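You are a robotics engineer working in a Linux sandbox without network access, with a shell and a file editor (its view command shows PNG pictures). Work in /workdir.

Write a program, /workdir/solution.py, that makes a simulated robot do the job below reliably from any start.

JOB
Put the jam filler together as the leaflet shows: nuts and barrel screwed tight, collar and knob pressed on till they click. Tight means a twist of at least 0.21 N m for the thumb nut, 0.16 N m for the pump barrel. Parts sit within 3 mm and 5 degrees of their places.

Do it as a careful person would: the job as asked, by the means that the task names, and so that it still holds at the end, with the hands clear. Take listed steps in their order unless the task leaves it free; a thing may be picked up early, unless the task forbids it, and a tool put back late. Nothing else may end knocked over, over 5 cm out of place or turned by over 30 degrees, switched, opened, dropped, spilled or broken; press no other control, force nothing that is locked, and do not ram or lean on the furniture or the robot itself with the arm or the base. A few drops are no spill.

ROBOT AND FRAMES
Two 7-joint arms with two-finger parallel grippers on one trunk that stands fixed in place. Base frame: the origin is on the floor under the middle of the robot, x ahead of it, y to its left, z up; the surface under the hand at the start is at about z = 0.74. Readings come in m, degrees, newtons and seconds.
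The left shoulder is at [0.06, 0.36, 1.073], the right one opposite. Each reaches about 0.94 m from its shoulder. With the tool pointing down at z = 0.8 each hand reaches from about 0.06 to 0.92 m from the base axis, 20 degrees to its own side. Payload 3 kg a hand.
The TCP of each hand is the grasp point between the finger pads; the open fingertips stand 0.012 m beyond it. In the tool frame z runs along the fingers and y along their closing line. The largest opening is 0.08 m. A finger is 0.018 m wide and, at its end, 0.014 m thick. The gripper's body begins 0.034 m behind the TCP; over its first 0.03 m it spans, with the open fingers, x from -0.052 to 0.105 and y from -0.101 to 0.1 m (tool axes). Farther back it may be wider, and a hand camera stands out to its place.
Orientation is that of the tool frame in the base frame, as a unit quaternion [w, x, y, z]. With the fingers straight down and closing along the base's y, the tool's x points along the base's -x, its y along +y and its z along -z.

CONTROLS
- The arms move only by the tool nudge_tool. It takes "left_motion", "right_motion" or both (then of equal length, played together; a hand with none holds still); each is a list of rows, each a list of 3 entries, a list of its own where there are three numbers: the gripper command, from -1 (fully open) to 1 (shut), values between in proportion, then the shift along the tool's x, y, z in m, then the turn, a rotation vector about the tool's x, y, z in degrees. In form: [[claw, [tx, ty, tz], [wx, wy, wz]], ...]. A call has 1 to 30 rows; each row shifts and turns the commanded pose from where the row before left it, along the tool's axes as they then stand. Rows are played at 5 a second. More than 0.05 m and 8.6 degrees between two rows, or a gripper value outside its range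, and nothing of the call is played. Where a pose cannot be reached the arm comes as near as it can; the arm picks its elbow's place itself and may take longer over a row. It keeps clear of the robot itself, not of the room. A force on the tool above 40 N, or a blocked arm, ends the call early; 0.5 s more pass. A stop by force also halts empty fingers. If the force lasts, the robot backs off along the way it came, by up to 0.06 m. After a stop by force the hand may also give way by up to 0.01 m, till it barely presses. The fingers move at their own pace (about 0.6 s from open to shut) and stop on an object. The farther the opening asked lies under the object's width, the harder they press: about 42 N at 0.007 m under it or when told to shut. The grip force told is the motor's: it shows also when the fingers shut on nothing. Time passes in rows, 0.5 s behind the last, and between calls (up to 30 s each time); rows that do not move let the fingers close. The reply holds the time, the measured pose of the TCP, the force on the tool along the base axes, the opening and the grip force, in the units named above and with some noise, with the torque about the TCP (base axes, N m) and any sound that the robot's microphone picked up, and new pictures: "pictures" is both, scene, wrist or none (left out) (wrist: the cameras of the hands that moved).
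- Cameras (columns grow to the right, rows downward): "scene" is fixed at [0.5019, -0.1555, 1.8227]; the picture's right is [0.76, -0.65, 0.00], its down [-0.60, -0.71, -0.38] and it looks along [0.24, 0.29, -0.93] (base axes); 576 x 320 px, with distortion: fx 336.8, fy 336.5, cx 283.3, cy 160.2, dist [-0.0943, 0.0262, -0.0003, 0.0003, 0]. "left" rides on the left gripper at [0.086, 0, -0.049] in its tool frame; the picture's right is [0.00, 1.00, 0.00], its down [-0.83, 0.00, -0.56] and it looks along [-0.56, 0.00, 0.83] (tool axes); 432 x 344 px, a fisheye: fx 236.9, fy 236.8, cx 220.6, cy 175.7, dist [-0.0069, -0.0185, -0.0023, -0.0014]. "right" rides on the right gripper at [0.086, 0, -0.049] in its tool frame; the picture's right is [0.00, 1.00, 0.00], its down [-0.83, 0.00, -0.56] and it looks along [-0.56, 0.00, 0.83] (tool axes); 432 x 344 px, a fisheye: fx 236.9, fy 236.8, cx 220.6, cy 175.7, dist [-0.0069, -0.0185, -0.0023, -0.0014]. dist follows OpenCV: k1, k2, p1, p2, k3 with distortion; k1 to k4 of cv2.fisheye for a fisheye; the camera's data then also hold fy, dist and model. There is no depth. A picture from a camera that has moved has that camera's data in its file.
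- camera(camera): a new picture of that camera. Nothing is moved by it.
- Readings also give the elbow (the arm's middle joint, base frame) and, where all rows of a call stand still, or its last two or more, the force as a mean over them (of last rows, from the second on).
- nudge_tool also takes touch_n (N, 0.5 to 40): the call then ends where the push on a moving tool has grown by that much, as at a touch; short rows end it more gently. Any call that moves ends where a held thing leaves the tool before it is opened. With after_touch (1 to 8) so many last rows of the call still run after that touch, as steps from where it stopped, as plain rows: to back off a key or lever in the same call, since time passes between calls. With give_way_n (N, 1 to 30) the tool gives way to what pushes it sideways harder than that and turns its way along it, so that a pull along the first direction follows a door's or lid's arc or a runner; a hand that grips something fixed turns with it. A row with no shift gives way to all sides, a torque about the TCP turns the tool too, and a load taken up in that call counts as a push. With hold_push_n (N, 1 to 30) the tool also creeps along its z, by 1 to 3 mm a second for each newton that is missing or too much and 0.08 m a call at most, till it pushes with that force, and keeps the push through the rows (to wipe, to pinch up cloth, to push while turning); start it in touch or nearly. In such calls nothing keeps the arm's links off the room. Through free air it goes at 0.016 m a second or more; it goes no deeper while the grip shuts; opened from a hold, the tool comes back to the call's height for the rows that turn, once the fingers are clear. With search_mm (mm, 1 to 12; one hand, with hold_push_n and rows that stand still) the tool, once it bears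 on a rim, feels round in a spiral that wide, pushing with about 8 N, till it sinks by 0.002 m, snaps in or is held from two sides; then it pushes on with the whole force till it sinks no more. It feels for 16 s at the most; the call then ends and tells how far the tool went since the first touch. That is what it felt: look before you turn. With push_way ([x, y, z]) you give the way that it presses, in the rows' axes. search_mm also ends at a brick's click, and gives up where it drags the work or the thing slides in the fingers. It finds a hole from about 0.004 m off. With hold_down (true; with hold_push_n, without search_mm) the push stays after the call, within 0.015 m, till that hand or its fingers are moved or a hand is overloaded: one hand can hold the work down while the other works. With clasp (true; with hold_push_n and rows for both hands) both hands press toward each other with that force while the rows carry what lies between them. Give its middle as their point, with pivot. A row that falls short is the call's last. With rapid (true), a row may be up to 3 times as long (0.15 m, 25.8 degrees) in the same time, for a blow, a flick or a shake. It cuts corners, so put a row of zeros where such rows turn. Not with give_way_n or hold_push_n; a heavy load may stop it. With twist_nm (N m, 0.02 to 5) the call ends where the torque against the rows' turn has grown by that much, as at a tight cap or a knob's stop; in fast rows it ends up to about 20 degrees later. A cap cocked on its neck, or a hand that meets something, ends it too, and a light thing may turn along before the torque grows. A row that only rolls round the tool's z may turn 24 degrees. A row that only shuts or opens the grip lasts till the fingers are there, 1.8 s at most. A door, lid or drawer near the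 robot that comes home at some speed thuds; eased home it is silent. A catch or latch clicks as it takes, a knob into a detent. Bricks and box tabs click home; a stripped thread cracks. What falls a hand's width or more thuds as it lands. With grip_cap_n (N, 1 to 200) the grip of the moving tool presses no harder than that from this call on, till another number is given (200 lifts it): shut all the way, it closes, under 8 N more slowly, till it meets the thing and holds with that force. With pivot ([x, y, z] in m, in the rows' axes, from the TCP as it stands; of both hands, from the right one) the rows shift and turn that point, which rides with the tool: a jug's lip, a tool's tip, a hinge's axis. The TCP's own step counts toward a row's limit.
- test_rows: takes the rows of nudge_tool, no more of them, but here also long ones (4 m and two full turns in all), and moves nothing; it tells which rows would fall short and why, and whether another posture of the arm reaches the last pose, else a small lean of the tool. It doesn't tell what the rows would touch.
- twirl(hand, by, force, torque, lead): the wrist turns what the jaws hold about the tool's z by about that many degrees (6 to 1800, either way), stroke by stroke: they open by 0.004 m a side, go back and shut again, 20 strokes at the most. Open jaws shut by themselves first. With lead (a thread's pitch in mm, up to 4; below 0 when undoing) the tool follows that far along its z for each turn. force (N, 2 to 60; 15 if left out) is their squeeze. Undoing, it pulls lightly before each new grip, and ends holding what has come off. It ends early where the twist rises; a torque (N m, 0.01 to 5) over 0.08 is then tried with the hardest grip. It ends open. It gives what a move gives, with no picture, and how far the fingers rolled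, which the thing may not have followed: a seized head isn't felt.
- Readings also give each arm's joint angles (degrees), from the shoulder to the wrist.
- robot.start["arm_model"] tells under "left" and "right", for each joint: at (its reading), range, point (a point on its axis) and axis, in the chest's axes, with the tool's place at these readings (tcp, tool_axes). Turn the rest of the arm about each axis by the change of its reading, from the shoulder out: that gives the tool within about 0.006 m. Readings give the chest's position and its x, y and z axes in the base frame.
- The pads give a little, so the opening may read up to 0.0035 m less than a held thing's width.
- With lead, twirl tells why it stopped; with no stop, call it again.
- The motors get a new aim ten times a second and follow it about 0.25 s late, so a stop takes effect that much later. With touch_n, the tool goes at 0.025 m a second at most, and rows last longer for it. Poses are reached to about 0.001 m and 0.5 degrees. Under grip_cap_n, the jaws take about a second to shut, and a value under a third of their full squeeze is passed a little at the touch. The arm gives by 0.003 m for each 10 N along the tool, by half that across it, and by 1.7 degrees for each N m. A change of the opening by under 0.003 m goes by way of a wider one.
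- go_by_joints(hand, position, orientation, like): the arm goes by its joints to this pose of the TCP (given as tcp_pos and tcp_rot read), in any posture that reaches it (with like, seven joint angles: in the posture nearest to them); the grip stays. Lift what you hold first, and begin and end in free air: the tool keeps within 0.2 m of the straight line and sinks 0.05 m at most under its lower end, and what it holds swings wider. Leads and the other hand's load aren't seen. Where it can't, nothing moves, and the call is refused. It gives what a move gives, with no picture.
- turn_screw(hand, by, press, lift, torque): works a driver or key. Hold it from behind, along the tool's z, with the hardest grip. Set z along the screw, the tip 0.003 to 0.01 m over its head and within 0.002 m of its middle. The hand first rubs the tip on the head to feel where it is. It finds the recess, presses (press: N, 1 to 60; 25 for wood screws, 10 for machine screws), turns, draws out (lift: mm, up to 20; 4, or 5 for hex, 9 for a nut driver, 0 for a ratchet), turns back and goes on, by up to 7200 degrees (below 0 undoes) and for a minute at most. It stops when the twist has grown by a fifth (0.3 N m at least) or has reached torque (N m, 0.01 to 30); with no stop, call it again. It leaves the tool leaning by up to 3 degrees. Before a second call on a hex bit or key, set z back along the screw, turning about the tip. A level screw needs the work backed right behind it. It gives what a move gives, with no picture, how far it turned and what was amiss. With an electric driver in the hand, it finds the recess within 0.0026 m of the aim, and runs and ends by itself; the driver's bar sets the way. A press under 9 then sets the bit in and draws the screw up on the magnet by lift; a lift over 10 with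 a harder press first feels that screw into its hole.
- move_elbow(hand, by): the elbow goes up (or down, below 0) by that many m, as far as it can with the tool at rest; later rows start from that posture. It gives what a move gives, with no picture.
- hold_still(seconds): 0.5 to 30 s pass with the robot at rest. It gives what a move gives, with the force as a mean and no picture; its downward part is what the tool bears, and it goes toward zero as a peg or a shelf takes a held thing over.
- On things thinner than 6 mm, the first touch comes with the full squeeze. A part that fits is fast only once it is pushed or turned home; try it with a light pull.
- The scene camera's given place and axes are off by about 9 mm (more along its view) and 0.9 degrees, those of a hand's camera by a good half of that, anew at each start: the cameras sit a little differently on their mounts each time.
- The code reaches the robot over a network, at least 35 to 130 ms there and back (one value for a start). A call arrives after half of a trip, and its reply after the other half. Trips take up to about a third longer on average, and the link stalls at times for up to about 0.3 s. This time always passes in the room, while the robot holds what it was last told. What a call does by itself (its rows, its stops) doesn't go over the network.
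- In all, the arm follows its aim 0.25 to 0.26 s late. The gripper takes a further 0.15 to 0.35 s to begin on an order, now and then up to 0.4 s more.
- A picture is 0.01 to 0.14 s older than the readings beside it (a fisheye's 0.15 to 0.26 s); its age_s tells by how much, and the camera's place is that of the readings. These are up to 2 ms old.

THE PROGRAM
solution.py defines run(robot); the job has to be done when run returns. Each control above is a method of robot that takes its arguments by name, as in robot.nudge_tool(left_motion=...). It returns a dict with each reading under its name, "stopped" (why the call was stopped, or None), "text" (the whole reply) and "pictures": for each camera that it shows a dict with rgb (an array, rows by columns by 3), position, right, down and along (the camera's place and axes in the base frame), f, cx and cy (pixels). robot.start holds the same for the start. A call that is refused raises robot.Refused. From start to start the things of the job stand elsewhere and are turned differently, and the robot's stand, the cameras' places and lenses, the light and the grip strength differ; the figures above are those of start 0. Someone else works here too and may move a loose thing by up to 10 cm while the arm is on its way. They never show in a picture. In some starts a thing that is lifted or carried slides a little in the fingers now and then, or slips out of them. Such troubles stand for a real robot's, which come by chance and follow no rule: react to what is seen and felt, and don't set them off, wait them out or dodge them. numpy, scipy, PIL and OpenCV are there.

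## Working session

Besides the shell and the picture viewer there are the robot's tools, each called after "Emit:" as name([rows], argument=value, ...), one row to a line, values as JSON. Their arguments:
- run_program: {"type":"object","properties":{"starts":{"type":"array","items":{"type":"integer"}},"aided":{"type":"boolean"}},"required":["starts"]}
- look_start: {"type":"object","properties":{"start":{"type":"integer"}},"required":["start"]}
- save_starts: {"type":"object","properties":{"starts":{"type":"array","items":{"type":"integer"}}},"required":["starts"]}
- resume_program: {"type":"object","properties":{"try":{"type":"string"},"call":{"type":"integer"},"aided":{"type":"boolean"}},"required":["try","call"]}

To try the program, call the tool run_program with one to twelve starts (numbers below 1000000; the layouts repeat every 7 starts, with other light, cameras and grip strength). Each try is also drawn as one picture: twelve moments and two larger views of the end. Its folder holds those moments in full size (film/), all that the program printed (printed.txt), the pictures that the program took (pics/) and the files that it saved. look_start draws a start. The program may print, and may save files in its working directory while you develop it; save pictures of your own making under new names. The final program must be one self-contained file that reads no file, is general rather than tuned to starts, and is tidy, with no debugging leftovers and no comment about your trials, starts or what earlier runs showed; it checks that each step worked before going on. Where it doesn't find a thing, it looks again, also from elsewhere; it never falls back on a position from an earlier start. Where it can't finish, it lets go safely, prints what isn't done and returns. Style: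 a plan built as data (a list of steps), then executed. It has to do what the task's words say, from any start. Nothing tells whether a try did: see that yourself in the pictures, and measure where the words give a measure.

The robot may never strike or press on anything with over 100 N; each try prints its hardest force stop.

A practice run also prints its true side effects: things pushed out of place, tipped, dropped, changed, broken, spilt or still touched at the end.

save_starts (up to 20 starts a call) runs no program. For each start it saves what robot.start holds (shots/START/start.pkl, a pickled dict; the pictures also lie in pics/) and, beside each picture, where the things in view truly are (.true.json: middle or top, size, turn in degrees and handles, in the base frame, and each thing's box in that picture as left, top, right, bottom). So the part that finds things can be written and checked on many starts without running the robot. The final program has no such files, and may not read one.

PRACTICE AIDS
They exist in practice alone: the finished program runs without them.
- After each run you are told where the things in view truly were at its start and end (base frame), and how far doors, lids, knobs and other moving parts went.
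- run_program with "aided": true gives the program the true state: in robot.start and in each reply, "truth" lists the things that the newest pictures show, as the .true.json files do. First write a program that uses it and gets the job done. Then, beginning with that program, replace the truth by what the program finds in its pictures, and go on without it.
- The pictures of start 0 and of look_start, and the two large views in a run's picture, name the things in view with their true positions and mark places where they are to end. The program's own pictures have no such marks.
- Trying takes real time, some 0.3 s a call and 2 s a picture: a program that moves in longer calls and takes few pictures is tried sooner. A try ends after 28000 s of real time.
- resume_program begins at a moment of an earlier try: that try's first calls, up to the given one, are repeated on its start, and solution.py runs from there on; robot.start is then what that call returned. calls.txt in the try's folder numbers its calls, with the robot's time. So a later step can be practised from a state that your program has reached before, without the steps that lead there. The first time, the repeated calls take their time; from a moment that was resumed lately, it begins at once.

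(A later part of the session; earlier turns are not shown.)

```bash
cd /workdir && cat src/b_vision.py
```

```text
# ---------------------------------------------------------------- pictures

def balance(first, second):
    return (first - second) / (first + second + 0.15)


def brightness(rgb):
    return np.log(rgb.mean(-1) + 0.05)


TONES = {
    "red": lambda rgb: balance(rgb[..., 0], rgb[..., 1]) / 0.35,
    "green": lambda rgb: balance(rgb[..., 1], rgb[..., 0]) / 0.2,
    "blue": lambda rgb: balance(rgb[..., 2], rgb[..., 0]) / 0.25,
    "unblue": lambda rgb: balance(rgb[..., 0], rgb[..., 2]) / 0.25,
    "yellow": lambda rgb: balance(rgb[..., 1], rgb[..., 2]) / 0.3,
    "dark": lambda rgb: -brightness(rgb) / 0.45,
    "dim": lambda rgb: -brightness(rgb) / 0.25,
}
PLAIN = {"steel": 0.35, "faint": 0.2}


def contrast(tone, inside, outside):
    """How well two colours fit the inside and the outside of an outline, from -1 to 1."""
    if tone in PLAIN:
        change = np.linalg.norm(np.log(inside + 0.05) - np.log(outside + 0.05), axis=-1) / PLAIN[tone]
    else:
        change = TONES[tone](inside) - TONES[tone](outside)
    return np.clip(change, -1, 1)


class Picture:
    """A fisheye picture of a hand camera, with its colours scaled so that the counter is white."""

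    def __init__(self, data, arm, hands):
        self.arm, self.hands = arm, hands
        self.told = frame(data["position"], Rotation.from_matrix(
            np.array([data["right"], data["down"], data["along"]], float).T).as_matrix())
        self.focal = np.array([data["f"], data["fy"]], float)
        self.centre = np.array([data["cx"], data["cy"]], float)
        self.dist = np.asarray(data["dist"], float)
        rgb = np.asarray(data["rgb"], np.float32)
        self.size = np.array(rgb.shape[1::-1])
        sample = rgb[::4, ::4].reshape(-1, 3) + 1
        sample = sample[sample.min(1) > 0.62 * sample.max(1)]
        white = np.median(sample[sample.sum(1) >= np.median(sample.sum(1))], axis=0)
        self.rgb = cv2.GaussianBlur(rgb / white.astype(np.float32), (0, 0), 0.6)

    @property
    def eye(self):
        return self.told @ self.arm.mount

    def stretch(self, angle):
        square = angle * angle
        k = self.dist
        return 1 + square * (k[0] + square * (k[1] + square * (k[2] + square * k[3])))

    def project(self, points):
        local = apply(inverse(self.eye), points)
        aside = np.hypot(local[..., 0], local[..., 1]) + 1e-12
        angle = np.minimum(np.arctan2(aside, local[..., 2]), 1.4)
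        return local[..., :2] * (angle * self.stretch(angle) / aside)[..., None] * self.focal + self.centre

    def rays(self, pixels):
        flat = (np.asarray(pixels, float) - self.centre) / self.focal
        bent = np.linalg.norm(flat, axis=-1, keepdims=True) + 1e-12
        angle = bent
        for _ in range(6):
            angle = np.minimum(bent / self.stretch(angle), 1.4)
        return np.concatenate([flat / bent * np.sin(angle), np.cos(angle)], -1) @ self.eye[:3, :3].T

    def on_level(self, pixels, height):
        """Where the pixels' rays meet a level plane."""
        rays, origin = self.rays(pixels), self.eye[:3, 3]
        return origin + rays * ((height - origin[2]) / np.minimum(rays[..., 2:], -1e-3))

    def shows(self, pixels, margin=5):
        inside = np.all((pixels > margin) & (pixels < self.size - 1 - margin), axis=-1)
        return inside & (np.linalg.norm((pixels - self.centre) / self.focal, axis=-1) < 0.98)

    def colours(self, pixels, smooth=cv2.INTER_LINEAR):
        pixels = pixels.astype(np.float32)
        return np.maximum(cv2.remap(self.rgb, pixels[..., 0], pixels[..., 1], smooth,
                                    borderMode=cv2.BORDER_REPLICATE), 0)

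    def pixel_size(self, point):
        return length(point - self.eye[:3, 3]) / self.focal[0]

    def blobs(self, tone):
        """The pixels of each patch of this tone."""
        if tone == "dark":
            level = brightness(self.rgb)
            around = cv2.morphologyEx(level, cv2.MORPH_CLOSE, np.ones((71, 71), np.uint8))
            mask = (level < around - 0.65) & (self.rgb.min(-1) > 0.5 * self.rgb.max(-1) - 0.03)
        else:
            mask = TONES[tone](self.rgb) > 0.7
            if tone in ("green", "blue"):
                mask &= self.rgb.argmax(-1) == (1 if tone == "green" else 2)
            if tone == "yellow":
                mask &= self.rgb[..., 0] > 0.9 * self.rgb[..., 1]
        count, labels, stats, _ = cv2.connectedComponentsWithStats(mask.astype(np.uint8))
        return [np.argwhere(labels == k)[:, ::-1] for k in range(1, count) if stats[k, cv2.CC_STAT_AREA] >= 25]


# ---------------------------------------------------------------- outlines

def rim_of(piece, pose, picture, spacing):
    """Points along a piece's outline as the picture sees it, and the way along it at each."""
    points = apply(pose, piece.points)
    eye = picture.eye
    sight = points - eye[:3, 3]
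    ahead = unit(sight.mean(0))
    depth = sight @ ahead
    if depth.min() < 0.005:
        return np.zeros((0, 3)), np.zeros((0, 3))
    right = unit(np.cross(eye[:3, 1], ahead))
    flat = np.c_[sight @ right, sight @ np.cross(ahead, right)] / depth[:, None] * picture.focal
    loop = cv2.convexHull(flat.astype(np.float32), returnPoints=False).ravel()
    loop = np.append(loop, loop[0])
    run = np.r_[0, np.cumsum(np.linalg.norm(np.diff(flat[loop], axis=0), axis=1))]
    marks = np.linspace(0, run[-1], int(np.clip(run[-1] / spacing, 8, 500 / spacing)), endpoint=False)
    marks += marks[1] / 2
    leg = np.clip(np.searchsorted(run, marks) - 1, 0, len(loop) - 2)
    start, way = points[loop[leg]], points[loop[leg + 1]] - points[loop[leg]]
    share = (marks - run[leg]) / np.maximum(run[leg + 1] - run[leg], 1e-9)
    return start + way * share[:, None], unit(way)


def outline(shape, pose, picture, others=(), spacing=2.5):
    """The visible outline of a shape: for each piece its tone, points, pixels and outward normals."""
    origin = picture.eye[:3, 3]
    centre = apply(pose, shape.middle) - origin
    screens = [(piece, pose, True) for piece in shape.solids]
    for other, where in list(others) + picture.hands:
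        for piece in other.solids:
            to_piece = apply(where, piece.middle) - origin
            along = np.clip(to_piece @ unit(centre), 0, length(centre))
            if length(to_piece - along * unit(centre)) < piece.radius + shape.radius:
                screens.append((piece, where, False))
    parts = []
    for piece in shape.pieces:
        if piece.tone is None:
            continue
        points, ways = rim_of(piece, pose, picture, spacing)
        pixels = picture.project(points)
        along = unit(picture.project(points + ways * 1e-4) - pixels)
        normals = np.c_[along[:, 1], -along[:, 0]]
        seen = picture.shows(pixels)
        if not seen.any():
            continue
        distance = np.linalg.norm(points - origin, axis=1)
        probes = [origin + picture.rays(pixels + normals * out) * distance[:, None] for out in (-1, 2.5)]
        for screen, where, own in screens:
            if screen is piece:
                continue
            back = inverse(where)
            merges = own and piece.hull is not None and screen.tone == piece.tone
            for probe in probes:
                enter, leave = screen.crossing(apply(back, origin), apply(back, probe))
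                seen &= ~((enter < leave) & (merges | (enter < 1 - (4 if own else 2) * MM / distance)))
        if seen.any():
            parts.append((piece.tone, points[seen], pixels[seen], normals[seen]))
    return parts


def match_edges(parts, picture, reach):
    """Looks across an outline for the picture's edges: points, normals, misfit in pixels, trust."""
    steps = np.arange(-reach - 2, reach + 2.01, 0.5)
    found = []
    for tone, points, pixels, normals in parts:
        profile = picture.colours(pixels[:, None] + steps[None, :, None] * normals[:, None], cv2.INTER_CUBIC)
        slope = np.linalg.norm(profile[:, 2:] - profile[:, :-2], axis=-1)
        before, here, after = slope[:, 2:-4], slope[:, 3:-3], slope[:, 4:-2]
        trust = contrast(tone, profile[:, :-8], profile[:, 8:]) * ((here >= before) & (here >= after))
        trust *= np.minimum(1, here / (0.4 * here.max(1, keepdims=True) + 1e-6))
        best = (trust * (1 - 0.35 * np.abs(steps[4:-4]) / reach)).argmax(1)
        pick = np.arange(len(best)), best
        bend = np.minimum(before[pick] - 2 * here[pick] + after[pick], -1e-6)
        misfit = steps[4:-4][best] + np.clip(0.25 * (before[pick] - after[pick]) / bend, -0.5, 0.5)
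        found.append((points, normals, misfit, np.maximum(trust[pick], 0)))
    if not found:
        return np.zeros((0, 3)), np.zeros((0, 2)), np.zeros(0), np.zeros(0)
    return tuple(np.concatenate(column) for column in zip(*found))


def sensitivity(picture, points, normals, about):
    """How far the points move along their normals, in pixels, per mm and degree in a frame."""
    pixels = picture.project(points)
    slope = np.stack([((picture.project(points + 1e-5 * axis) - pixels) * normals).sum(1) / 1e-5
                      for axis in np.eye(3)], axis=1)
    torque = np.cross(points - about[:3, 3], slope)
    return np.hstack([slope @ about[:3, :3] * MM, np.radians(torque @ about[:3, :3])])


def robust_step(slopes, misfit, trust, freedom, so_far, reach):
    """The change that best explains the misfit; freedom is how far each unknown may stray."""
    free = freedom > 0
    slopes, prior = slopes[:, free], (1.0 / freedom[free]) ** 2
    step = np.zeros(free.sum())
    for scale in np.geomspace(reach, max(0.45, reach / 6), 8):
        weight = trust / (1 + ((misfit - slopes @ step) / scale) ** 2)
        normal = slopes.T @ (slopes * weight[:, None]) + np.diag(prior)
        step = np.linalg.solve(normal, slopes.T @ (weight * misfit) - prior * so_far[free])
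    change = np.zeros(len(freedom))
    change[free] = step
    return change


def nudge(change):
    return frame(change[:3] * MM, turn(change[3:]))


def agreement(misfit, trust):
    """The share of an outline that lies on edges of the right kind."""
    if len(misfit) < 12:
        return 0.0
    return float(np.mean(np.minimum(1, 2 * trust) * (np.abs(misfit) < 1.3)))


def fit(shape, pose, pictures, freedom, about=None, others=(), reaches=(5, 3, 2)):
    """Moves a shape onto the pictures' edges, within its freedom (mm, degrees) in a frame."""
    about = frame(pose[:3, 3]) if about is None else about
    freedom, so_far, start = np.array(freedom, float), np.zeros(6), pose
    for reach in reaches:
        slopes, misfits, trusts = [], [], []
        for picture in pictures:
            points, normals, misfit, trust = match_edges(outline(shape, pose, picture, others), picture, reach)
            slopes.append(sensitivity(picture, points, normals, about @ frame(so_far[:3] * MM)))
            misfits.append(misfit)
            trusts.append(trust)
        slopes, misfit, trust = np.vstack(slopes), np.concatenate(misfits), np.concatenate(trusts)
        change = robust_step(slopes, misfit, trust, freedom, so_far, reach)
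        so_far += change
        pose = about @ nudge(so_far) @ inverse(about) @ start
    return pose, agreement(misfit - slopes @ change, trust)


def likeness(shape, pose, picture, shifts, others=(), spacing=6.0):
    """For each shift of a shape, how strongly the picture shows its outline there."""
    total, count = np.zeros(len(shifts)), 0
    for tone, points, _, normals in outline(shape, pose, picture, others, spacing):
        pixels = picture.project(points[None] + shifts[:, None])
        across = contrast(tone, picture.colours(pixels - 2 * normals), picture.colours(pixels + 2 * normals))
        total += (across * picture.shows(pixels)).sum(1)
        count += len(points)
    return total / max(count, 10)


def slide(shape, pose, picture, span, others=(), spacing=6.0):
    """The best place for a shape within a level span, and its likeness there."""
    step = 2 * picture.pixel_size(apply(pose, shape.middle))
    marks = np.arange(-np.ceil(span / step), np.ceil(span / step) + 1) * step
    shifts = np.array(list(product(marks, marks, [0])))
    scores = likeness(shape, pose, picture, shifts, others, spacing)
    best = int((scores - 0.03 * np.linalg.norm(shifts, axis=1) / span).argmax())
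    return shifted(pose, shifts[best]), float(scores[best])


def calibrate(arm, thing, pictures, others):
    """Finds how a hand's camera really sits, from several views of one thing at rest."""
    freedom = np.array([8, 8, 8, 1, 1, 1, 30, 30, 0, 0, 0, 10], float)
    so_far = np.r_[arm.mount[:3, 3] / MM, turn_of(arm.mount), np.zeros(6)]
    for round_, reach in enumerate((3, 8, 5, 3, 2, 2)):
        slopes, misfits, trusts = [], [], []
        for picture in pictures:
            pose = thing.pose
            if round_ == 0:
                pose, _ = slide(thing.shape, pose, picture, 0.03, others)
                pose, _ = fit(thing.shape, pose, [picture], (20, 20, 20, 0, 0, 5), None, others, (8, 5, 3))
            points, normals, misfit, trust = match_edges(outline(thing.shape, pose, picture, others), picture, reach)
            believed = apply(thing.pose @ inverse(pose), points)
            misfits.append(misfit + ((picture.project(points) - picture.project(believed)) * normals).sum(1))
            slopes.append(np.hstack([-sensitivity(picture, believed, normals, picture.eye),
                                     sensitivity(picture, believed, normals, frame(thing.place))]))
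            trusts.append(trust)
        slopes, misfit, trust = np.vstack(slopes), np.concatenate(misfits), np.concatenate(trusts)
        change = robust_step(slopes, misfit, trust, freedom, so_far, 20 if round_ == 0 else reach)
        so_far += change
        arm.mount = nudge(so_far[:6])
        thing.pose = shifted(spun(thing.pose, change[11]), change[6:9] * MM)
    return agreement(misfit - slopes @ change, trust)
```

```bash
cd /workdir && cat src/c_motion.py src/d_search.py
```

```text
# ---------------------------------------------------------------- arms

def split(pose, near):
    """A tool's axes as a yaw (the one nearest to a given yaw) and a lean off the vertical."""
    lean = swing(-UP, pose[:3, 2])
    upright = turn(lean).T @ pose[:3, :3] @ FINGERS_DOWN
    return wrap(bearing(upright[:, 0]), near), lean


def apart(first, second):
    return length(first[:3, 3] - second[:3, 3])


class Arm:
    """One arm: its latest readings, its reach and the ways to move it."""

    LONGEST, WRIST_BEHIND, WRIST_ASIDE = 0.719, 0.207, 0.088
    CAMERA_PLACE, CAMERA_SIGHT = np.array([0.086, 0, -0.049]), unit(np.array([-0.56, 0, 0.83]))

    def __init__(self, robot, side):
        self.robot, self.side = robot, side
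        self.outward = 1 if side == "left" else -1
        self.shoulder = np.add(robot.start["chest position"], robot.start["arm_model"][side]["point"][0])
        self.rest = frame(self.shoulder + (0.38, 0.03 * self.outward, -0.03), FINGERS_DOWN)
        self.mount = np.eye(4)
        self.load = None
        self.claw = -1.0
        self.read(robot.start)

    def read(self, reply):
        w, x, y, z = reply[f"{self.side}_tcp_rot"]
        self.pose = frame(reply[f"{self.side}_tcp_pos"], Rotation.from_quat([x, y, z, w]).as_matrix())
        roll = self.outward * reply[f"{self.side}_joint angles"][-1]
        self.yaw = split(self.pose, self.facing(self.pose[:3, 3]) + roll)[0]
        self.force = np.array(reply[f"{self.side}_force"], float)
        self.moment = np.array(reply[f"{self.side}_moment"], float)
        self.opening = reply[f"{self.side}_grip_width"]
        self.stopped, self.text = reply["stopped"], reply["text"]

    @property
    def fingers(self):
        return fingers(round(max(self.opening, 0) / MM))

    def facing(self, point):
        return bearing(point - self.shoulder)

    def yaw_for(self, pose):
        """A pose's yaw as the wrist would have to wind to it."""
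        return split(pose, self.facing(pose[:3, 3]) - 45 * self.outward)[0]

    def winding(self, pose):
        return self.outward * (self.yaw_for(pose) - self.facing(pose[:3, 3]))

    def slack(self, pose):
        """How much of the arm's length is to spare at a pose."""
        along = pose[:3, 2]
        wrist = pose[:3, 3] - self.WRIST_BEHIND * along - self.shoulder
        depth = wrist @ along
        return self.LONGEST - float(np.hypot(length(wrist - depth * along) - self.WRIST_ASIDE, depth))

    def within_reach(self, pose, spare=2 * MM):
        """The pose, drawn towards the shoulder if it is too far out."""
        for _ in range(4):
            pose = shifted(pose, heading(self.facing(pose[:3, 3])) * min(0.0, self.slack(pose) - spare))
        return pose

    def vantage(self, target, distance, winding=0.0, lean=0.0):
        """A pose whose camera looks at a point, with the fingers raised outwards by lean."""
        facing = self.facing(target)
        axes = turn(-lean * heading(facing + 90)) @ tool_axes(facing + self.outward * winding)
        place = target - axes @ (distance * self.CAMERA_SIGHT + self.CAMERA_PLACE)
        return self.within_reach(frame(place, axes), 0.01)

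    def line(self, start, end, step=0.04):
        """Poses from start to end that are at most one row apart."""
        yaw, lean = split(start, self.yaw)
        to_yaw, to_lean = split(end, yaw)
        if abs(to_yaw - yaw) > 15:
            to_yaw = self.yaw_for(end)
        count = int(max(apart(start, end) / step, (abs(to_yaw - yaw) + length(to_lean - lean)) / 8)) + 1
        return [frame(start[:3, 3] + share * (end - start)[:3, 3],
                      turn(lean + share * (to_lean - lean)) @ tool_axes(yaw + share * (to_yaw - yaw)))
                for share in np.arange(1, count + 1) / count]

    def call(self, control, **arguments):
        self.read(getattr(self.robot, control)(**arguments))

    def play(self, poses, **options):
        """Takes the tool through these poses; it ends early where a call is stopped."""
        steps = [inverse(before) @ after for before, after in zip([self.pose] + poses, poses)]
        rows = [[self.claw, step[:3, 3].tolist(), turn_of(step).tolist()] for step in steps]
        for first in range(0, len(rows), 30):
            self.call("nudge_tool", **{f"{self.side}_motion": rows[first:first + 30]}, **options)
            if self.stopped:
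                break

    def follow(self, poses, **options):
        """Plays poses through free air and checks that the tool arrived."""
        self.play(poses, **options)
        if self.stopped or apart(self.pose, poses[-1]) > 0.012:
            raise Setback(f"the {self.side} hand did not arrive ({self.stopped or 'out of reach'})")

    def move(self, pose, step=0.04, **options):
        self.follow(self.line(self.pose, pose, step), **options)

    def settle(self, pose, tolerance=0.5 * MM, tries=5):
        """Corrects what the joints' friction leaves of a move."""
        for _ in range(tries):
            if apart(self.pose, pose) < tolerance and length(turn_of(inverse(self.pose) @ pose)) < 0.5:
                break
            self.move(pose, 0.01)

    def feel(self, pose, force, step=1.5 * MM):
        """Moves slowly towards a pose and tells whether a touch ended the move."""
        self.play(self.line(self.pose, pose, step), touch_n=force)
        return bool(self.stopped)

    def grip(self, opening):
        """Sets the fingers; at 0 they shut with all their force."""
        self.claw = float(np.clip(1 - opening / 0.04, -1, 1))
        self.play([self.pose])

    def pause(self, seconds=0.5):
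        self.call("hold_still", seconds=seconds)

    def look(self):
        self.pause()
        data = self.robot.camera(camera=self.side)["pictures"][self.side]
        return Picture(data, self, [(self.fingers, self.pose), (PALM, self.pose)])


# ---------------------------------------------------------------- finding things

@dataclass(frozen=True)
class Mark:
    """The coloured patch that gives a thing away: tone, middle and sides (mm), step in yaw."""
    tone: str
    point: tuple
    sides: tuple
    step: int = 360


MARKS = {
    "base": Mark("red", (0, -40, 12), (40, 150), 90),
    "board": Mark("yellow", (0, 0, 6), (190, 250), 90),
    "block": Mark("blue", (-36, 0, 32), (42, 42), 4),
    "lid": Mark("blue", (0, 0, 23), (23, 28)),
    "cage": Mark("blue", (0, 0, 18), (27, 40)),
    "collar": Mark("green", (0, 0, 9), (37, 40)),
    "knob": Mark("red", (0, 0, 23), (37, 40)),
    "nut": Mark("dark", (0, 0, 9), (28, 30)),
    "nozzle": Mark("red", (0, 0, 28), (18, 21), 10),
}
FORWARDS = turn([90, 0, 0]) @ turn([0, 0, 90])
RACK = {
    "left nozzle": frame(np.array([-85, -4, 22]) * MM, FORWARDS),
    "right nozzle": frame(np.array([-15, -4, 22]) * MM, FORWARDS),
    "barrel": frame(np.array([-25, 55, 6]) * MM),
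    "piston": frame(np.array([-90, 55, 6]) * MM),
    "hopper": frame(np.array([70, 40, 6]) * MM),
    "ball": frame(np.array([75, -57, 10]) * MM),
}
LOOSE = ("base", "board", "block", "lid", "cage", "collar", "knob", "left nut", "right nut")
RESTING = (8, 8, 0, 0, 0, 5)
SEEN = 0.55


class Scene:
    """All that is known about the counter and the things on it."""

    def __init__(self):
        self.things = {name: Thing(name, name.split()[-1]) for name in LOOSE + tuple(RACK)}
        self.front = None

    def __getitem__(self, name):
        return self.things[name]

    def known(self, *without):
        return [thing for thing in self.things.values() if thing.known and thing not in without]

    def cloud(self, *without):
        return np.vstack([np.zeros((0, 3))] + [apply(thing.pose, thing.shape.skin) for thing in self.known(*without)])

    def screens(self, thing):
        return [(other.shape, other.pose) for other in self.known(thing)]

    def move(self, thing, pose):
        """Takes a thing to be at a pose, along with whatever it is fixed to."""
        thing.root.pose = pose @ inverse(thing.pose) @ thing.root.pose

    def touched(self):
        for thing in self.things.values():
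            thing.views = []

    def confirm(self, thing, picture, span=0.01):
        """Checks that a resting thing is about where it is thought to be, and measures it anew."""
        others = self.screens(thing)
        pose, quality = fit(thing.shape, thing.pose, [picture], RESTING, None, others)
        if quality < 0.8:
            nearby = slide(thing.shape, thing.pose, picture, span, others)[0]
            second = fit(thing.shape, nearby, [picture], RESTING, None, others)
            pose, quality = second if second[1] > quality + 0.05 else (pose, quality)
        log("confirm", thing, pose, quality, picture)  #DEV
        if quality < SEEN:
            return False
        thing.views = (thing.views[-1:] if apart(pose, thing.pose) < 2.5 * MM else []) + [picture]
        if len(thing.views) > 1:
            pose = fit(thing.shape, pose, thing.views, RESTING, None, others, (3, 2))[0]
        self.move(thing, pose)
        log("moved", thing, pose, quality, None)  #DEV
        return True

    def proposals(self, thing, picture):
        """Poses at which the picture might show the thing, from the patches of its colour."""
        mark, others = MARKS[thing.kind], self.screens(thing)
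        point = np.array(mark.point) * MM
        for pixels in picture.blobs(mark.tone):
            patch = picture.on_level(pixels, TABLE + point[2])
            centre, sides, angle = cv2.minAreaRect((patch[:, :2] / MM).astype(np.float32))
            ratio = np.sort(sides) / mark.sides
            centre = np.r_[np.array(centre) * MM, TABLE + point[2]]
            if ratio.min() < 0.55 or ratio[0] > 1.6 or ratio[1] > 2.4 or picture.pixel_size(centre) > 2.5 * MM:
                continue
            poses = [frame(centre, turn(UP * (angle + yaw))) @ frame(-point) for yaw in range(0, 360, mark.step)]
            span = max(0.006, 0.08 * mark.sides[1] * MM)
            if len(poses) > 4:
                poses = sorted(poses, key=lambda pose: -slide(thing.shape, pose, picture, 3 * MM, (), 12)[1])[:3]
            yield max((slide(thing.shape, pose, picture, span, others) for pose in poses), key=lambda x: x[1])[0]

    def find(self, thing, pictures):
        """Looks for a thing all over these pictures and tells whether it is there."""
        others, cloud = self.screens(thing), self.cloud(thing)
        found = []
        for picture in pictures:
            for pose in self.proposals(thing, picture):
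                pose, quality = fit(thing.shape, pose, [picture], RESTING, None, others)
                fresh = all(apart(pose, earlier) > 3 * MM for _, earlier in found)
                if fresh and quality > 0.4 and clearance(thing.shape, pose, cloud) > -4 * MM:
                    pose, quality = fit(thing.shape, pose, pictures, RESTING, None, others)
                    found.append((quality, pose))
                    log("found", thing, pose, quality, picture)  #DEV
        quality, pose = max(found, key=lambda x: x[0], default=(0, None))
        if quality >= SEEN:
            thing.pose, thing.views = pose, []
        return quality >= SEEN

    def stock_board(self, pictures):
        """Takes the washed parts to be in their holders, with the board the way round that fits."""
        def evidence(pose):
            return sum(slide(self[name].shape, pose @ holder, picture, 0.005)[1]
                       for name, holder in RACK.items() for picture in pictures)

        board = self["board"]
        board.pose = max((board.pose, spun(board.pose, 180)), key=evidence)
        for name, holder in RACK.items():
            self[name].pose = board.pose @ holder

    def find_front(self, pictures):
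        """Finds the counter's front edge: the first sharp line that runs all across."""
        xs, ys = np.arange(0.35, 0.8, 0.002), np.arange(-0.3, 0.6, 0.01)
        points = np.stack(np.broadcast_arrays(xs[:, None], ys[None], TABLE), -1)
        steps = []
        for picture in pictures:
            pixels = picture.project(points)
            level, shown = np.log(picture.colours(pixels)[..., 2] + 0.05), picture.shows(pixels)
            steps.append(np.where(shown[6:] & shown[:-6], level[6:] - level[:-6], np.nan))
        steps = np.hstack(steps)
        counted = np.isfinite(steps).sum(1) >= 20
        self.front = float(xs[3:-3][counted][np.nanmedian(steps[counted], axis=1).argmax()])
```

```bash
cd /workdir && cat src/e_handling.py
```

```text
# ---------------------------------------------------------------- handling things

@dataclass(frozen=True)
class Grip:
    """Where the pads' middle goes on a thing, its width there and the play of the open fingers (mm)."""
    point: tuple
    width: float
    play: float = 9
    spins: tuple = (0,)
    pitches: tuple = tuple(range(-140, 141, 10))
    asides: tuple = (0,)

    @property
    def opening(self):
        return round(self.width + 2 * self.play)

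    def holds(self):
        """The tool poses, in the thing's frame, that make this grip."""
        for spin, pitch, aside in product(self.spins, self.pitches, self.asides):
            axes = tool_axes(spin, pitch)
            yield frame((self.point + axes @ (0, aside, -3)) * MM, axes)


ALL_ROUND = tuple(range(0, 360, 15))
GRIPS = {
    "block": Grip((0, 0, 19), 48, 11, spins=(0, 180), pitches=(0,)),
    "nut": Grip((0, 0, 12), 28),
    "nozzle": Grip((0, 0, 31), 18.4, 7),
    "barrel": Grip((0, 0, 60), 27.8),
    "piston": Grip((0, 0, 98), 7.9),
    "collar": Grip((0, 0, 13), 36.8),
    "knob": Grip((0, 0, 23), 37),
    "cage": Grip((0, 0, 29), 27.4),
    "ball": Grip((0, 0, 11), 18, 6),
    "hopper": Grip((0, 0, 88), 3.2, 8, pitches=(0,), asides=(-46.4, 46.4)),
    "lid": Grip((0, 0, 27), 23),
}
NEVER = -np.inf


def first(pair):
    return pair[0]


def spins_of(thing):
    return (0,) if thing.kind in ("base", "block") else ALL_ROUND


class Worker:
    """Both arms at work on the scene."""

    def __init__(self, robot):
        self.arms = self.left, self.right = Arm(robot, "left"), Arm(robot, "right")
        self.scene = Scene()

    # ------------------------------------------------------------ getting about

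    def travel(self, arm, goal):
        """Goes up, across and down to a pose, no higher than what lies between calls for."""
        for other in self.arms:
            if other is not arm and apart(other.pose, other.rest) > 0.03:
                other.follow(self.route(other, other.rest))
        arm.follow(self.route(arm, goal))

    def route(self, arm, goal):
        cloud = self.scene.cloud(arm.load)
        shapes = [(HAND, np.eye(4)), (arm.fingers, np.eye(4))]
        shapes += [(arm.load.shape, arm.load.offset)] if arm.load else []
        floor = TABLE + (0.045 if arm.load or apart(arm.pose, goal) < 0.08 else 0.1)

        def room(pose):
            return min(min(clearance(shape, pose @ offset, cloud), lowest(shape, pose @ offset) - floor + 0.012)
                       for shape, offset in shapes)

        heights = arm.pose[2, 3], goal[2, 3]
        for height in np.r_[0, np.arange(min(heights), 1.16, 0.012)]:
            over_start = shifted(arm.pose, UP * max(0, height - heights[0]))
            over_goal = shifted(goal, UP * max(0, height - heights[1]))
            across = [over_start] + arm.line(over_start, over_goal, 0.015)
            if all(room(arm.within_reach(pose)) >= 0.012 for pose in across):
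                legs = (arm.pose, over_start, 0.025), (over_start, over_goal, 0.04), (over_goal, goal, 0.025)
                return [arm.within_reach(pose, MM) for start, end, step in legs for pose in arm.line(start, end, step)]
        raise Setback("there is no clear way for the hand")

    def view(self, arm, target, distance, winding=0.0, lean=0.0):
        self.travel(arm, arm.vantage(target, distance, winding, lean))
        return arm.look()

    def locate(self, thing):
        """Looks for a lost thing, first round where it was last seen and then all along the counter."""
        near = thing.last_seen
        targets = [(near, 0.26, winding) for winding in (0, -70, 60)]
        targets += [(np.array([self.scene.front + 0.26, y, TABLE]), 0.34, 0) for y in (0.5, 0.25, 0, -0.25)]
        pictures = []
        for target, distance, winding in targets:
            arm = self.left if target[1] > 0 else self.right
            pictures.append(self.view(arm, target, distance, winding))
            if len(pictures) > 1 and self.scene.find(thing, pictures):
                return
        raise Setback(f"the {thing.name} is nowhere to be seen")

    def recover(self):
        """Gets the hands out of whatever went wrong."""
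        for arm in self.arms:
            arm.pause()
            if arm.load and arm.opening / MM < GRIPS[arm.load.kind].width - 3:
                arm.load.lose()
                arm.load = None
            if arm.load is None and apart(arm.pose, arm.rest) > 0.03:
                self.let_go(arm)

    # ------------------------------------------------------------ choosing a hold

    @staticmethod
    def ease(arm, tool, opening, cloud, own):
        """How much room and reach a hand has on coming down to a pose; NEVER if too little."""
        lean, winding = length(swing(-UP, tool[:3, 2])), arm.winding(tool)
        slack = min(arm.slack(tool), arm.slack(shifted(tool, 0.04 * UP)))
        if lean > 52 or abs(tool[2, 1]) > 0.12 or not -180 < winding < 95 or slack < 2 * MM:
            return NEVER
        body, tips = lowest(HAND, tool) - TABLE, lowest(fingers(opening), tool) - TABLE
        for rise in (0, 0.015, 0.03, 0.05, 0.08):
            pose = shifted(tool, rise * UP)
            body = min(body, clearance(HAND, pose, cloud), clearance(HAND, pose, own))
            tips = min(tips, clearance(fingers(opening), pose, cloud))
            if body < 3 * MM or tips < 0.5 * MM:
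                return NEVER
        return (min(body, 0.015) + min(tips, 0.004) + min(slack, 0.012) / 2) / MM - 0.1 * lean - 0.015 * abs(winding)

    def easiest(self, arm, thing, pose, hold, opening, cloud):
        """The ease and pose of the best way to have this hold on a thing at a pose."""
        own = apply(pose, thing.shape.skin)
        tools = [pose @ frame(axes=turn(UP * spin)) @ hold for spin in spins_of(thing)]
        return max(((self.ease(arm, tool, opening, cloud, own), tool) for tool in tools), key=first)

    def choose(self, thing, goal, grip, arms):
        """The arm and hold that serve best both where a thing is and where it is to go."""
        cloud = self.scene.cloud(thing)
        for arm in arms:
            best, choice = NEVER, None
            for hold in grip.holds():
                ease, tool = self.easiest(arm, thing, thing.pose, hold, grip.opening, cloud)
                if ease > NEVER:
                    ease += self.easiest(arm, thing, goal, hold, grip.opening - 6, cloud)[0]
                if ease > best:
                    best, choice = ease, inverse(thing.pose) @ tool
            if choice is not None:
                trace("choose", thing.name, arm.side, best, split(thing.pose @ choice, 0))  #DEV
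                return arm, choice
        return None, None

    # ------------------------------------------------------------ taking and leaving

    def check(self, arm, thing):
        """Looks at a thing again; if it has gone, finds it anew and has the step start over."""
        if not self.scene.confirm(thing, arm.look()):
            thing.lose()
            raise Setback(f"the {thing.name} is not where it was")

    def seize(self, arm, thing, grip, hold):
        """Comes down over a thing, looking twice on the way, and shuts the fingers on it."""
        arm.claw = 1 - grip.opening * MM / 0.04
        self.travel(arm, shifted(thing.pose @ hold, 0.045 * UP))
        self.check(arm, thing)
        arm.settle(shifted(thing.pose @ hold, 0.045 * UP), 3 * MM)
        if arm.feel(thing.pose @ hold, 4, 4 * MM):
            raise Setback(f"the fingers met something on their way to the {thing.name}")
        self.check(arm, thing)
        arm.settle(thing.pose @ hold, 0.8 * MM, 3)
        arm.grip(0)
        if not -4.5 < arm.opening / MM - grip.width < 2:
            raise Setback(f"the fingers missed the {thing.name}")

    def pick(self, arm, thing, grip, hold):
        self.seize(arm, thing, grip, hold)
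        error = apply(inverse(thing.pose @ hold), arm.pose[:3, 3])
        thing.carrier, thing.offset = arm, frame(-error * (1, 0, 1)) @ inverse(hold)
        arm.load, thing.views = thing, []

    def examine(self, arm, picture):
        """Measures how the load sits in the fingers."""
        thing = arm.load
        pose, quality = fit(thing.shape, thing.pose, [picture], (1, 0.3, 0.5, 0.3, 1.5, 0.3), arm.pose)
        log("held", thing, pose, quality, picture)  #DEV
        thing.pose = pose

    def let_go(self, arm, play=6 * MM):
        """Opens the fingers and lifts them off."""
        arm.grip(arm.opening + 2 * play)
        if arm.load:
            arm.load.attach(None)
            arm.load = None
        arm.move(arm.within_reach(shifted(arm.pose, 0.04 * UP), MM), 0.012)

    def tool_for(self, arm, goal):
        """The best tool pose that has the load at a goal."""
        thing = arm.load
        opening = round(arm.opening / MM) + 12
        ease, tool = self.easiest(arm, thing, goal, inverse(thing.offset), opening, self.scene.cloud(thing))
        if ease == NEVER:
            raise Setback(f"the {thing.name} cannot be brought to its place as it is held")
        return tool

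    def fetch(self, thing, goal, arms):
        grip = GRIPS[thing.kind]
        arm, hold = self.choose(thing, goal, grip, arms)
        if arm is None:
            raise Setback(f"no hand can take the {thing.name} to its place")
        self.pick(arm, thing, grip, hold)
        return arm

    def set_down(self, arm, goal):
        """Stands the load on the counter."""
        thing, tool = arm.load, self.tool_for(arm, goal)
        self.travel(arm, shifted(tool, 0.012 * UP))
        self.examine(arm, arm.look())
        tool = shifted(tool, UP * (TABLE - lowest(thing.shape, tool @ thing.offset)))
        arm.feel(shifted(tool, -1.5 * MM * UP), 2)
        self.let_go(arm)
        thing.pose = frame(np.r_[thing.place[:2], TABLE])

    # ------------------------------------------------------------ making room

    def free_spot(self, thing, near, reserved, arms):
        """A bare place on the counter, near a point and off a reserved cloud, that these arms reach."""
        taken = np.vstack([self.scene.cloud(thing), reserved])[:, :2]
        radius = float(np.abs(thing.shape.corners[:, :2]).max())
        spread = self.scene.cloud()[:, 1]
        spots = np.array([(x, y, TABLE) for x in np.arange(self.scene.front + radius + 0.035, 0.9, 0.01)
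                          for y in np.arange(spread.min() - 0.03, spread.max() + 0.03, 0.01)])
        room = cKDTree(taken).query(spots[:, :2])[0] - radius
        cost = np.linalg.norm(spots - near, axis=1) - 6 * np.minimum(room, 0.05)
        for spot in spots[np.argsort(cost)][room[np.argsort(cost)] > 0.025]:
            if all(arm.slack(frame(spot + 0.02 * UP, FINGERS_DOWN)) > 0.015 for arm in arms):
                return frame(spot)
        raise Setback(f"there is no room to put the {thing.name} aside")

    def clear_away(self, swept, reserved):
        """Puts aside the small things that lie in a swept cloud."""
        for thing in self.scene.known():
            if thing.name in LOOSE[3:] and not thing.fitted and clearance(thing.shape, thing.pose, swept) < 0.012:
                spot = self.free_spot(thing, thing.place, np.vstack([swept, reserved]), [self.left])
                trace("aside", thing.name, thing.place, spot[:3, 3])  #DEV
                self.set_down(self.fetch(thing, spot, self.arms), spot)

    def drag(self, thing, grips, by, result):
        """Slides a thing along the counter by a handle, with the first of these grips that will do."""
        for grip in grips:
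            arm, hold = self.choose(thing, shifted(thing.pose, by), grip, [self.left])
            if arm:
                break
        else:
            raise Setback(f"the {thing.name} is out of reach")
        self.seize(arm, thing, grip, hold)
        arm.play(arm.line(arm.pose, shifted(arm.pose, by), 5 * MM))
        self.let_go(arm, 0.012)
        thing.pose, thing.views = result, []
        if not self.scene.find(thing, [self.view(arm, thing.middle, 0.24)]):
            raise Setback(f"the {thing.name} is not where it was drawn to")
```

```bash
cd /workdir && cat src/f_job.py src/z_dev.py; cat exp/e2.py; cat build.py lg
```

```text
# ---------------------------------------------------------------- getting ready

STUDS = [(82 * side, 25, 66) for side in SIDES]
SOCKETS = [(45 * side, -39, 16) for side in SIDES]
CALIBRATION_VIEWS = ((0.23, 0, 0), (0.2, 75, 10), (0.16, -40, 15), (0.2, -95, 10), (0.2, -170, 25))


def calibrate_on_base(worker, arm):
    """Learns how a hand's camera sits from views of the base; returns the pictures."""
    scene, base = worker.scene, worker.scene["base"]
    pictures = [worker.view(arm, base.middle, *view) for view in CALIBRATION_VIEWS]
    quality = calibrate(arm, base, pictures, scene.screens(base))
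    trace("calibrated", arm.side, quality, arm.mount[:3, 3] / MM, turn_of(arm.mount))  #DEV
    if quality < 0.7:
        raise Setback("the views of the base do not agree")
    return pictures


def survey(worker):
    scene, arm = worker.scene, worker.left
    ahead = [np.array([arm.shoulder[0] + 0.74, y, TABLE]) for y in (0.45, -0.1, 0.17)]
    pictures = [worker.view(arm, target, 0.36) for target in ahead]
    if not any(scene.find(scene["base"], [picture]) for picture in pictures[::-1]):
        raise Setback("the base is not to be seen")
    pictures += calibrate_on_base(worker, arm)
    scene.find_front(pictures)
    trace("front", scene.front)  #DEV
    for name in LOOSE[1:]:
        if not scene.find(scene[name], pictures):
            raise Setback(f"the {name} is not to be seen")
        if name == "board":
            scene.stock_board(pictures[1:3])


def work_place(scene):
    """Where the base is to stand: near the front, between both arms' reach and clear of the board."""
    board = apply(scene["board"].pose, scene["board"].shape.skin)
    pose = frame((scene.front + 0.13, 0.17, TABLE), turn(-70 * UP))
    while clearance(scene["base"].shape, pose, board, 0.04) < 0.03:
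        pose = shifted(pose, (0, 0.005, 0))
    return pose


def towed(pose, stud, by):
    """The poses that the base passes through when a stud is drawn along and its other end trails."""
    stud = np.array([*stud[:2], 0]) * MM
    tail = -stud * 1.3
    poses = [pose]
    for _ in range(12):
        front, rear = apply(poses[-1], [stud, tail])
        poses.append(spun(shifted(poses[-1], by / 12), wrap(bearing(front + by / 12 - rear) - bearing(front - rear)),
                          front + by / 12))
    return poses


def sweep(shape, poses):
    return np.vstack([apply(pose, shape.skin[::3]) for pose in poses])


def draw_base_in(worker):
    """Draws the base, by one stud and then the other, to where a hand can stand upright over it."""
    scene, base = worker.scene, worker.scene["base"]
    goal = work_place(scene)
    studs = np.array(STUDS) * MM
    heavy = np.vstack([apply(scene[name].pose, scene[name].shape.skin) for name in ("board", "block")])

    def off(pose):
        return np.linalg.norm(apply(pose, studs) - apply(goal, studs), axis=1)

    def cost(path):
        cramped = 0.012 - min(clearance(base.shape, pose, heavy) for pose in path[1:])
        return off(path[-1]).sum() + 20 * max(0.0, cramped)

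    for _ in range(7):
        if off(base.pose).max() < 0.015:
            return
        pulls = [(stud, share * (apply(goal, at) - apply(base.pose, at)) + (0, aside, 0))
                 for stud, at in zip(STUDS, studs) for share in (1, 0.5) for aside in (0, 0.015, 0.03)]
        stud, by = min(pulls, key=lambda pull: cost(towed(base.pose, *pull)))
        path = towed(base.pose, stud, by)
        trace("tow", stud, by, path[-1][:2, 3], bearing(path[-1][:3, 0]))  #DEV
        worker.clear_away(sweep(base.shape, path), work_zone(scene))
        across = bearing(by) - bearing(base.pose[:3, 0]) + 90
        grips = [Grip(stud, 8, 12, tuple(across + end + side * askew for end in (0, 180) for side in SIDES),
                      (-30, -20, -10, 0, 10, 20, 30)) for askew in (0, 20, 40, 60)]
        worker.drag(base, grips, by, path[-1])
    raise Setback("the base does not come to its place")


def work_zone(scene):
    """The part of the counter that is to stay bare for the base and the hands round it."""
    goal, base = work_place(scene), scene["base"]
    return sweep(base.shape, [base.pose, goal, goal @ frame((0, -0.06, 0))])


def draw_block_in(worker):
    """Draws the block by a socket to where the left hand can lift it upright."""
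    scene, block, arm = worker.scene, worker.scene["block"], worker.left
    for _ in range(3):
        short = 0.012 - arm.slack(frame(block.place + 0.02 * UP, FINGERS_DOWN))
        if short < 4 * MM:
            return
        by = -heading(arm.facing(block.place)) * (short + 5 * MM)
        socket = min(SOCKETS, key=lambda at: length(apply(block.pose, np.array(at) * MM) - arm.shoulder))
        path = [shifted(block.pose, by * share) for share in np.linspace(0, 1.3, 8)]
        worker.clear_away(sweep(block.shape, path), work_zone(scene))
        worker.drag(block, [Grip(socket, 19.6, 8, (90,), (0, 10, 20, 30))], by, shifted(block.pose, by))
    raise Setback("the block does not come within reach")


# ---------------------------------------------------------------- the leaflet's steps

@dataclass(frozen=True)
class Seat:
    """Where a part belongs on another (mm), and how far it slides along its own axis to get there."""
    part: str
    on: str
    place: tuple
    travel: float
    lying: bool = False

    def pose(self, scene, short=0.0):
        axes = FORWARDS if self.lying else np.eye(3)
        return scene[self.on].pose @ frame(np.array(self.place) * MM, axes) @ frame(short * MM * UP)


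class Fitting:
    """A part in a hand on its way into its seat."""

    def __init__(self, worker, seat, arms):
        self.worker, self.scene, self.seat = worker, worker.scene, seat
        self.part = self.scene[seat.part]
        self.arm = self.part.carrier or worker.fetch(self.part, seat.pose(self.scene), arms)
        home = seat.pose(self.scene)
        self.spin = inverse(home) @ worker.tool_for(self.arm, home) @ self.part.offset

    def tool(self, short):
        """The tool pose that has the part so many millimetres short of home."""
        return self.seat.pose(self.scene, short) @ self.spin @ inverse(self.part.offset)

    @property
    def error(self):
        """Where the part is, in millimetres, as seen from its seat."""
        return apply(inverse(self.seat.pose(self.scene)), self.part.place) / MM

    def present(self):
        arm, block = self.arm, self.scene["block" if self.scene["block"].fitted else "base"]
        self.worker.travel(arm, self.tool(self.seat.travel + 12))
        picture = arm.look()
        self.worker.examine(arm, picture)
        if not self.scene.confirm(block, picture):
            raise Setback(f"the {block.name} is not where it was")
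        arm.settle(self.tool(self.seat.travel + 3))

    def finish(self):
        self.worker.let_go(self.arm)
        self.part.pose = self.seat.pose(self.scene)
        self.part.attach(self.scene[self.seat.on])
        self.part.fitted = True
        self.scene.touched()


def slide_in(worker, seat):
    fitting = Fitting(worker, seat, worker.arms)
    fitting.present()
    mark(worker, "presented")  #DEV
    fitting.arm.feel(fitting.tool(-3), 6)
    trace("error", fitting.error)  #DEV
    if fitting.error[2] > 3:
        raise Stop()
    fitting.finish()


def present_only(worker, seat):
    fitting = Fitting(worker, seat, worker.arms)
    fitting.present()
    mark(worker, "presented")  #DEV
    raise Stop()


class Stop(Exception):
    pass


PLAN = [
    ("find the parts", survey),
    ("draw the base within reach", draw_base_in),
    ("calibrate the right camera", lambda worker: calibrate_on_base(worker, worker.right)),
    ("draw the block within reach", draw_block_in),
    ("block onto the studs", slide_in, Seat("block", "base", (0, 25, 39.2), 50)),
    ("left thumb nut", present_only, Seat("left nut", "block", (-82, 0, 31.8), 18)),
]


def run(robot):
    robot = Logged(robot)  #DEV
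    worker = Worker(robot)
    for number, (title, action, *details) in enumerate(PLAN):
        if not begin(worker, number, title):  #DEV
            continue  #DEV
        for attempt in range(4):
            try:
                if attempt:
                    worker.recover()
                    for thing in worker.scene.things.values():
                        if not thing.known and thing.last_seen is not None:
                            worker.locate(thing)
                action(worker, *details)
                break
            except Setback as setback:
                trace("SETBACK", setback)  #DEV
                print(f"{title}: {setback}")
        else:
            return


# ---------------------------------------------------------------- development aids
import pickle, base64, time, traceback
np.set_printoptions(suppress=True, precision=4, linewidth=250)
KIND = {'filler base':'base','pump block':'block','jam nozzle':'nozzle','valve cage':'cage','valve ball':'ball','jam hopper':'hopper','hopper lid':'lid','piston':'piston','thumb nut':'nut','pump barrel':'barrel','barrel collar':'collar','pump knob':'knob','draining board':'board'}
DEV = {'calls': 0, 'time': 0.0, 'truth': [], 'pics': 0, 'worker': None, 'step': 0, 'shots': []}
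def trace(*a):
    with open('log.txt', 'a') as f:
        print(f"{DEV['time']:6.1f}", *[round(x, 3) if isinstance(x, float) else x for x in a], file=f)
def show(p): return f"{(p[:3,3]*1e3).round(1)} yaw {bearing(p[:3,0]):.1f} lean {swing(UP,p[:3,2])[:2].round(1)}"
def log(tag, thing, pose, quality, picture):
    mid = apply(pose, thing.shape.middle)
    c = [t for t in DEV['truth'] if KIND.get(t['name']) == thing.kind]
    e = ''
    if c:
        t = min(c, key=lambda t: length(t['centre'] - mid)); e = f"err {((mid - t['centre'])*1e3).round(1)} tyaw {t['yaw']} ttilt {t['tilt']}"
    d = ((pose[:3,3]-thing.place)*1e3).round(1) if thing.known else ''
    if tag != 'moved' and (tag != 'found' or quality > 0.4):
        trace('  ', tag, thing.name, f"q {quality:.2f} pic {getattr(picture,'number',None)}", show(pose), 'd', d, e)
def state_of(w):
    cname = lambda c: None if c is None else getattr(c, 'name', None) or c.side
    return {'things': {n: (cname(t.carrier), None if t.offset is None else t.offset.tolist(), t.fitted) for n, t in w.scene.things.items()},
            'arms': {a.side: (a.mount.tolist(), a.claw, cname(a.load)) for a in w.arms}, 'front': w.scene.front, 'step': DEV['step'], 'calls': DEV['calls']}
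def restore(w, s):
    by = {**w.scene.things, 'left': w.left, 'right': w.right, None: None}
    for n, (c, o, f) in s['things'].items():
        t = w.scene[n]; t.carrier, t.offset, t.fitted = by[c], None if o is None else np.array(o), f
    for a in w.arms:
        m, a.claw, l = s['arms'][a.side]; a.mount, a.load = np.array(m), by[l]
    w.scene.front = s['front']; DEV['calls'] = s['calls']; DEV['step'] = s['step']
def mark(w, name):
    if not DEV.get('fresh'): w.left.pause()
    open(f"state_{DEV['step']}{name and '_'+name}.txt", 'w').write(repr(state_of(w)))
    trace('MARK', DEV['step'], name, 'call', DEV['calls'])
def begin(w, number, title):
    if DEV['worker'] is None:
        DEV['worker'] = w
        if STATE: restore(w, STATE)
        if 'experiment' in globals():
            experiment(w); raise Stop()
    if number < DEV['step']: return False
    if number > LAST: raise Stop()
    DEV['step'] = number
    trace('=====', number, title); mark(w, '')
    return True
_look = Arm.look
def look(self):
    p = _look(self); p.number = DEV['pics']; DEV['pics'] += 1
    w = DEV['worker']
    pickle.dump({'side': self.side, 'pose': self.pose, 'opening': self.opening, 'state': state_of(w), 'data': {**DEV['data'], 'rgb': cv2.imencode('.png', DEV['data']['rgb'])[1]}, 'truth': DEV['truth']}, open(f'p{p.number}.pkl', 'wb'))
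    return p
Arm.look = look
class Logged:
    def __init__(s, robot): s.r = robot; s.start = robot.start; s.Refused = robot.Refused
    def __getattr__(s, name):
        def call(**k):
            r = getattr(s.r, name)(**k); DEV['calls'] += 1
            if r.get('truth'): DEV['truth'] = r['truth']
            if name == 'camera':
                DEV['data'] = r['pictures'][k['camera']]; return r
            if name == 'test_rows': return r
            if name == 'hold_still' and k['seconds'] == 0.5: DEV['time'] = r['time']; return r
            DEV['time'] = r['time']
            h = k.get('hand') or ('right' if 'right_motion' in k else 'left')
            if name == 'hold_still': h = DEV.get('hand', h)
            DEV['hand'] = h
            rows = k.get(h + '_motion', [])
            opts = {a: np.round(b, 2).tolist() for a, b in k.items() if 'motion' not in a and a != 'hand'}
            extra = [l for l in r['text'].split('\n') if l.strip() and not l.startswith(('time', 'left_', 'right_', 'chest', 'left joints', 'right joints'))]
            q = r[h + '_tcp_rot']; y, l = split(frame(axes=Rotation.from_quat([q[1], q[2], q[3], q[0]]).as_matrix()), 0)
            trace(f"#{DEV['calls']}", h[0], name if name != 'nudge_tool' else len(rows), opts or '', (np.array(r[h + '_tcp_pos']) * 1e3).round(1), f"y{y:.1f} t{length(l):.1f}", 'F', *r[h + '_force'], 'M', *r[h + '_moment'], 'w', round(r[h + '_grip_width'] * 1e3, 1), r[h + '_grasp_force'], *extra)
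            return r
        return call
_run = run
def run(robot):
    t0 = time.time()
    try: _run(robot)
    except Stop: print('stop')
    except Exception:
        trace(traceback.format_exc()); print(traceback.format_exc()[-600:])
    print('step', DEV['step'], 'time', DEV['time'], 'pics', DEV['pics'], 'real', round(time.time() - t0))
def tell(a, *names):
    a.look()
    for t in DEV['truth']:
        if KIND.get(t['name']) in names: trace('   TRUE', t['name'], t['centre'], t['yaw'], t['tilt'], t['foot_top_z'])
def roll(a, by, step=12, **k):
    n = int(abs(by) / step + 0.99)
    a.call('nudge_tool', **{a.side + '_motion': [[a.claw, [0, 0, 0], [0, 0, by / n]]] * n}, **k)
def experiment(w):
    f=Fitting(w,Seat("left nut", "block", (-82, 0, 31.8), 18),w.arms); a=f.arm
    a.feel(f.tool(5),3,1*MM); trace('err',f.error); tell(a,'nut')
    roll(a,90,hold_push_n=4); trace('err',f.error); tell(a,'nut')
    roll(a,90,hold_push_n=4); trace('err',f.error); tell(a,'nut')
    a.call('twirl',hand='left',by=360,force=15,torque=0.25,lead=1.5); tell(a,'nut')
    a.call('twirl',hand='left',by=720,force=15,torque=0.25,lead=1.5); tell(a,'nut')
"""build.py final | dev [--state file] [--last n] [--exp file]"""
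import sys,glob,argparse
a=argparse.ArgumentParser(); a.add_argument('mode'); a.add_argument('--state'); a.add_argument('--last',type=int,default=99); a.add_argument('--exp'); a=a.parse_args()
src=''.join(open(f).read() for f in sorted(glob.glob('/workdir/src/[a-y]_*.py')))
if a.mode=='final':
    src='\n'.join(l for l in src.split('\n') if not l.rstrip().endswith('#DEV'))
else:
    src+=open('/workdir/src/z_dev.py').read()
    st=open(a.state).read() if a.state else 'None'
    src+=f"\nSTATE = {st}\nLAST = {a.last}\n"
    if a.state: print('resume at call',eval(st)['calls'])
    if a.exp: src+=open(a.exp).read()
compile(src,'solution.py','exec'); open('/workdir/solution.py','w').write(src)
#!/bin/bash
# lg run start [from-regex] : brief log ; V=1 for all calls
f=$(ls -d /workdir/runs/$(printf %03d $((10#$1)))_start$2)/log.txt
if [ -n "$3" ]; then cmd="sed -n /$3/,\$p"; else cmd=cat; fi
if [ -n "$V" ]; then $cmd $f | grep -v ' found '; else $cmd $f | grep -v ' found \|MARK' | awk '!/ #[0-9]+ / || /stopped|sound|click|twirl|search|hold_push|thud/'; fi | sed 's/stopped in row \([0-9]*\) ([a-z]* hand): the force on the tool changed by as much as was asked.*/TOUCH\1/; s/ lean \[0\. 0\.\]//; s/  */ /g' | cut -c1-${W:-200}
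```

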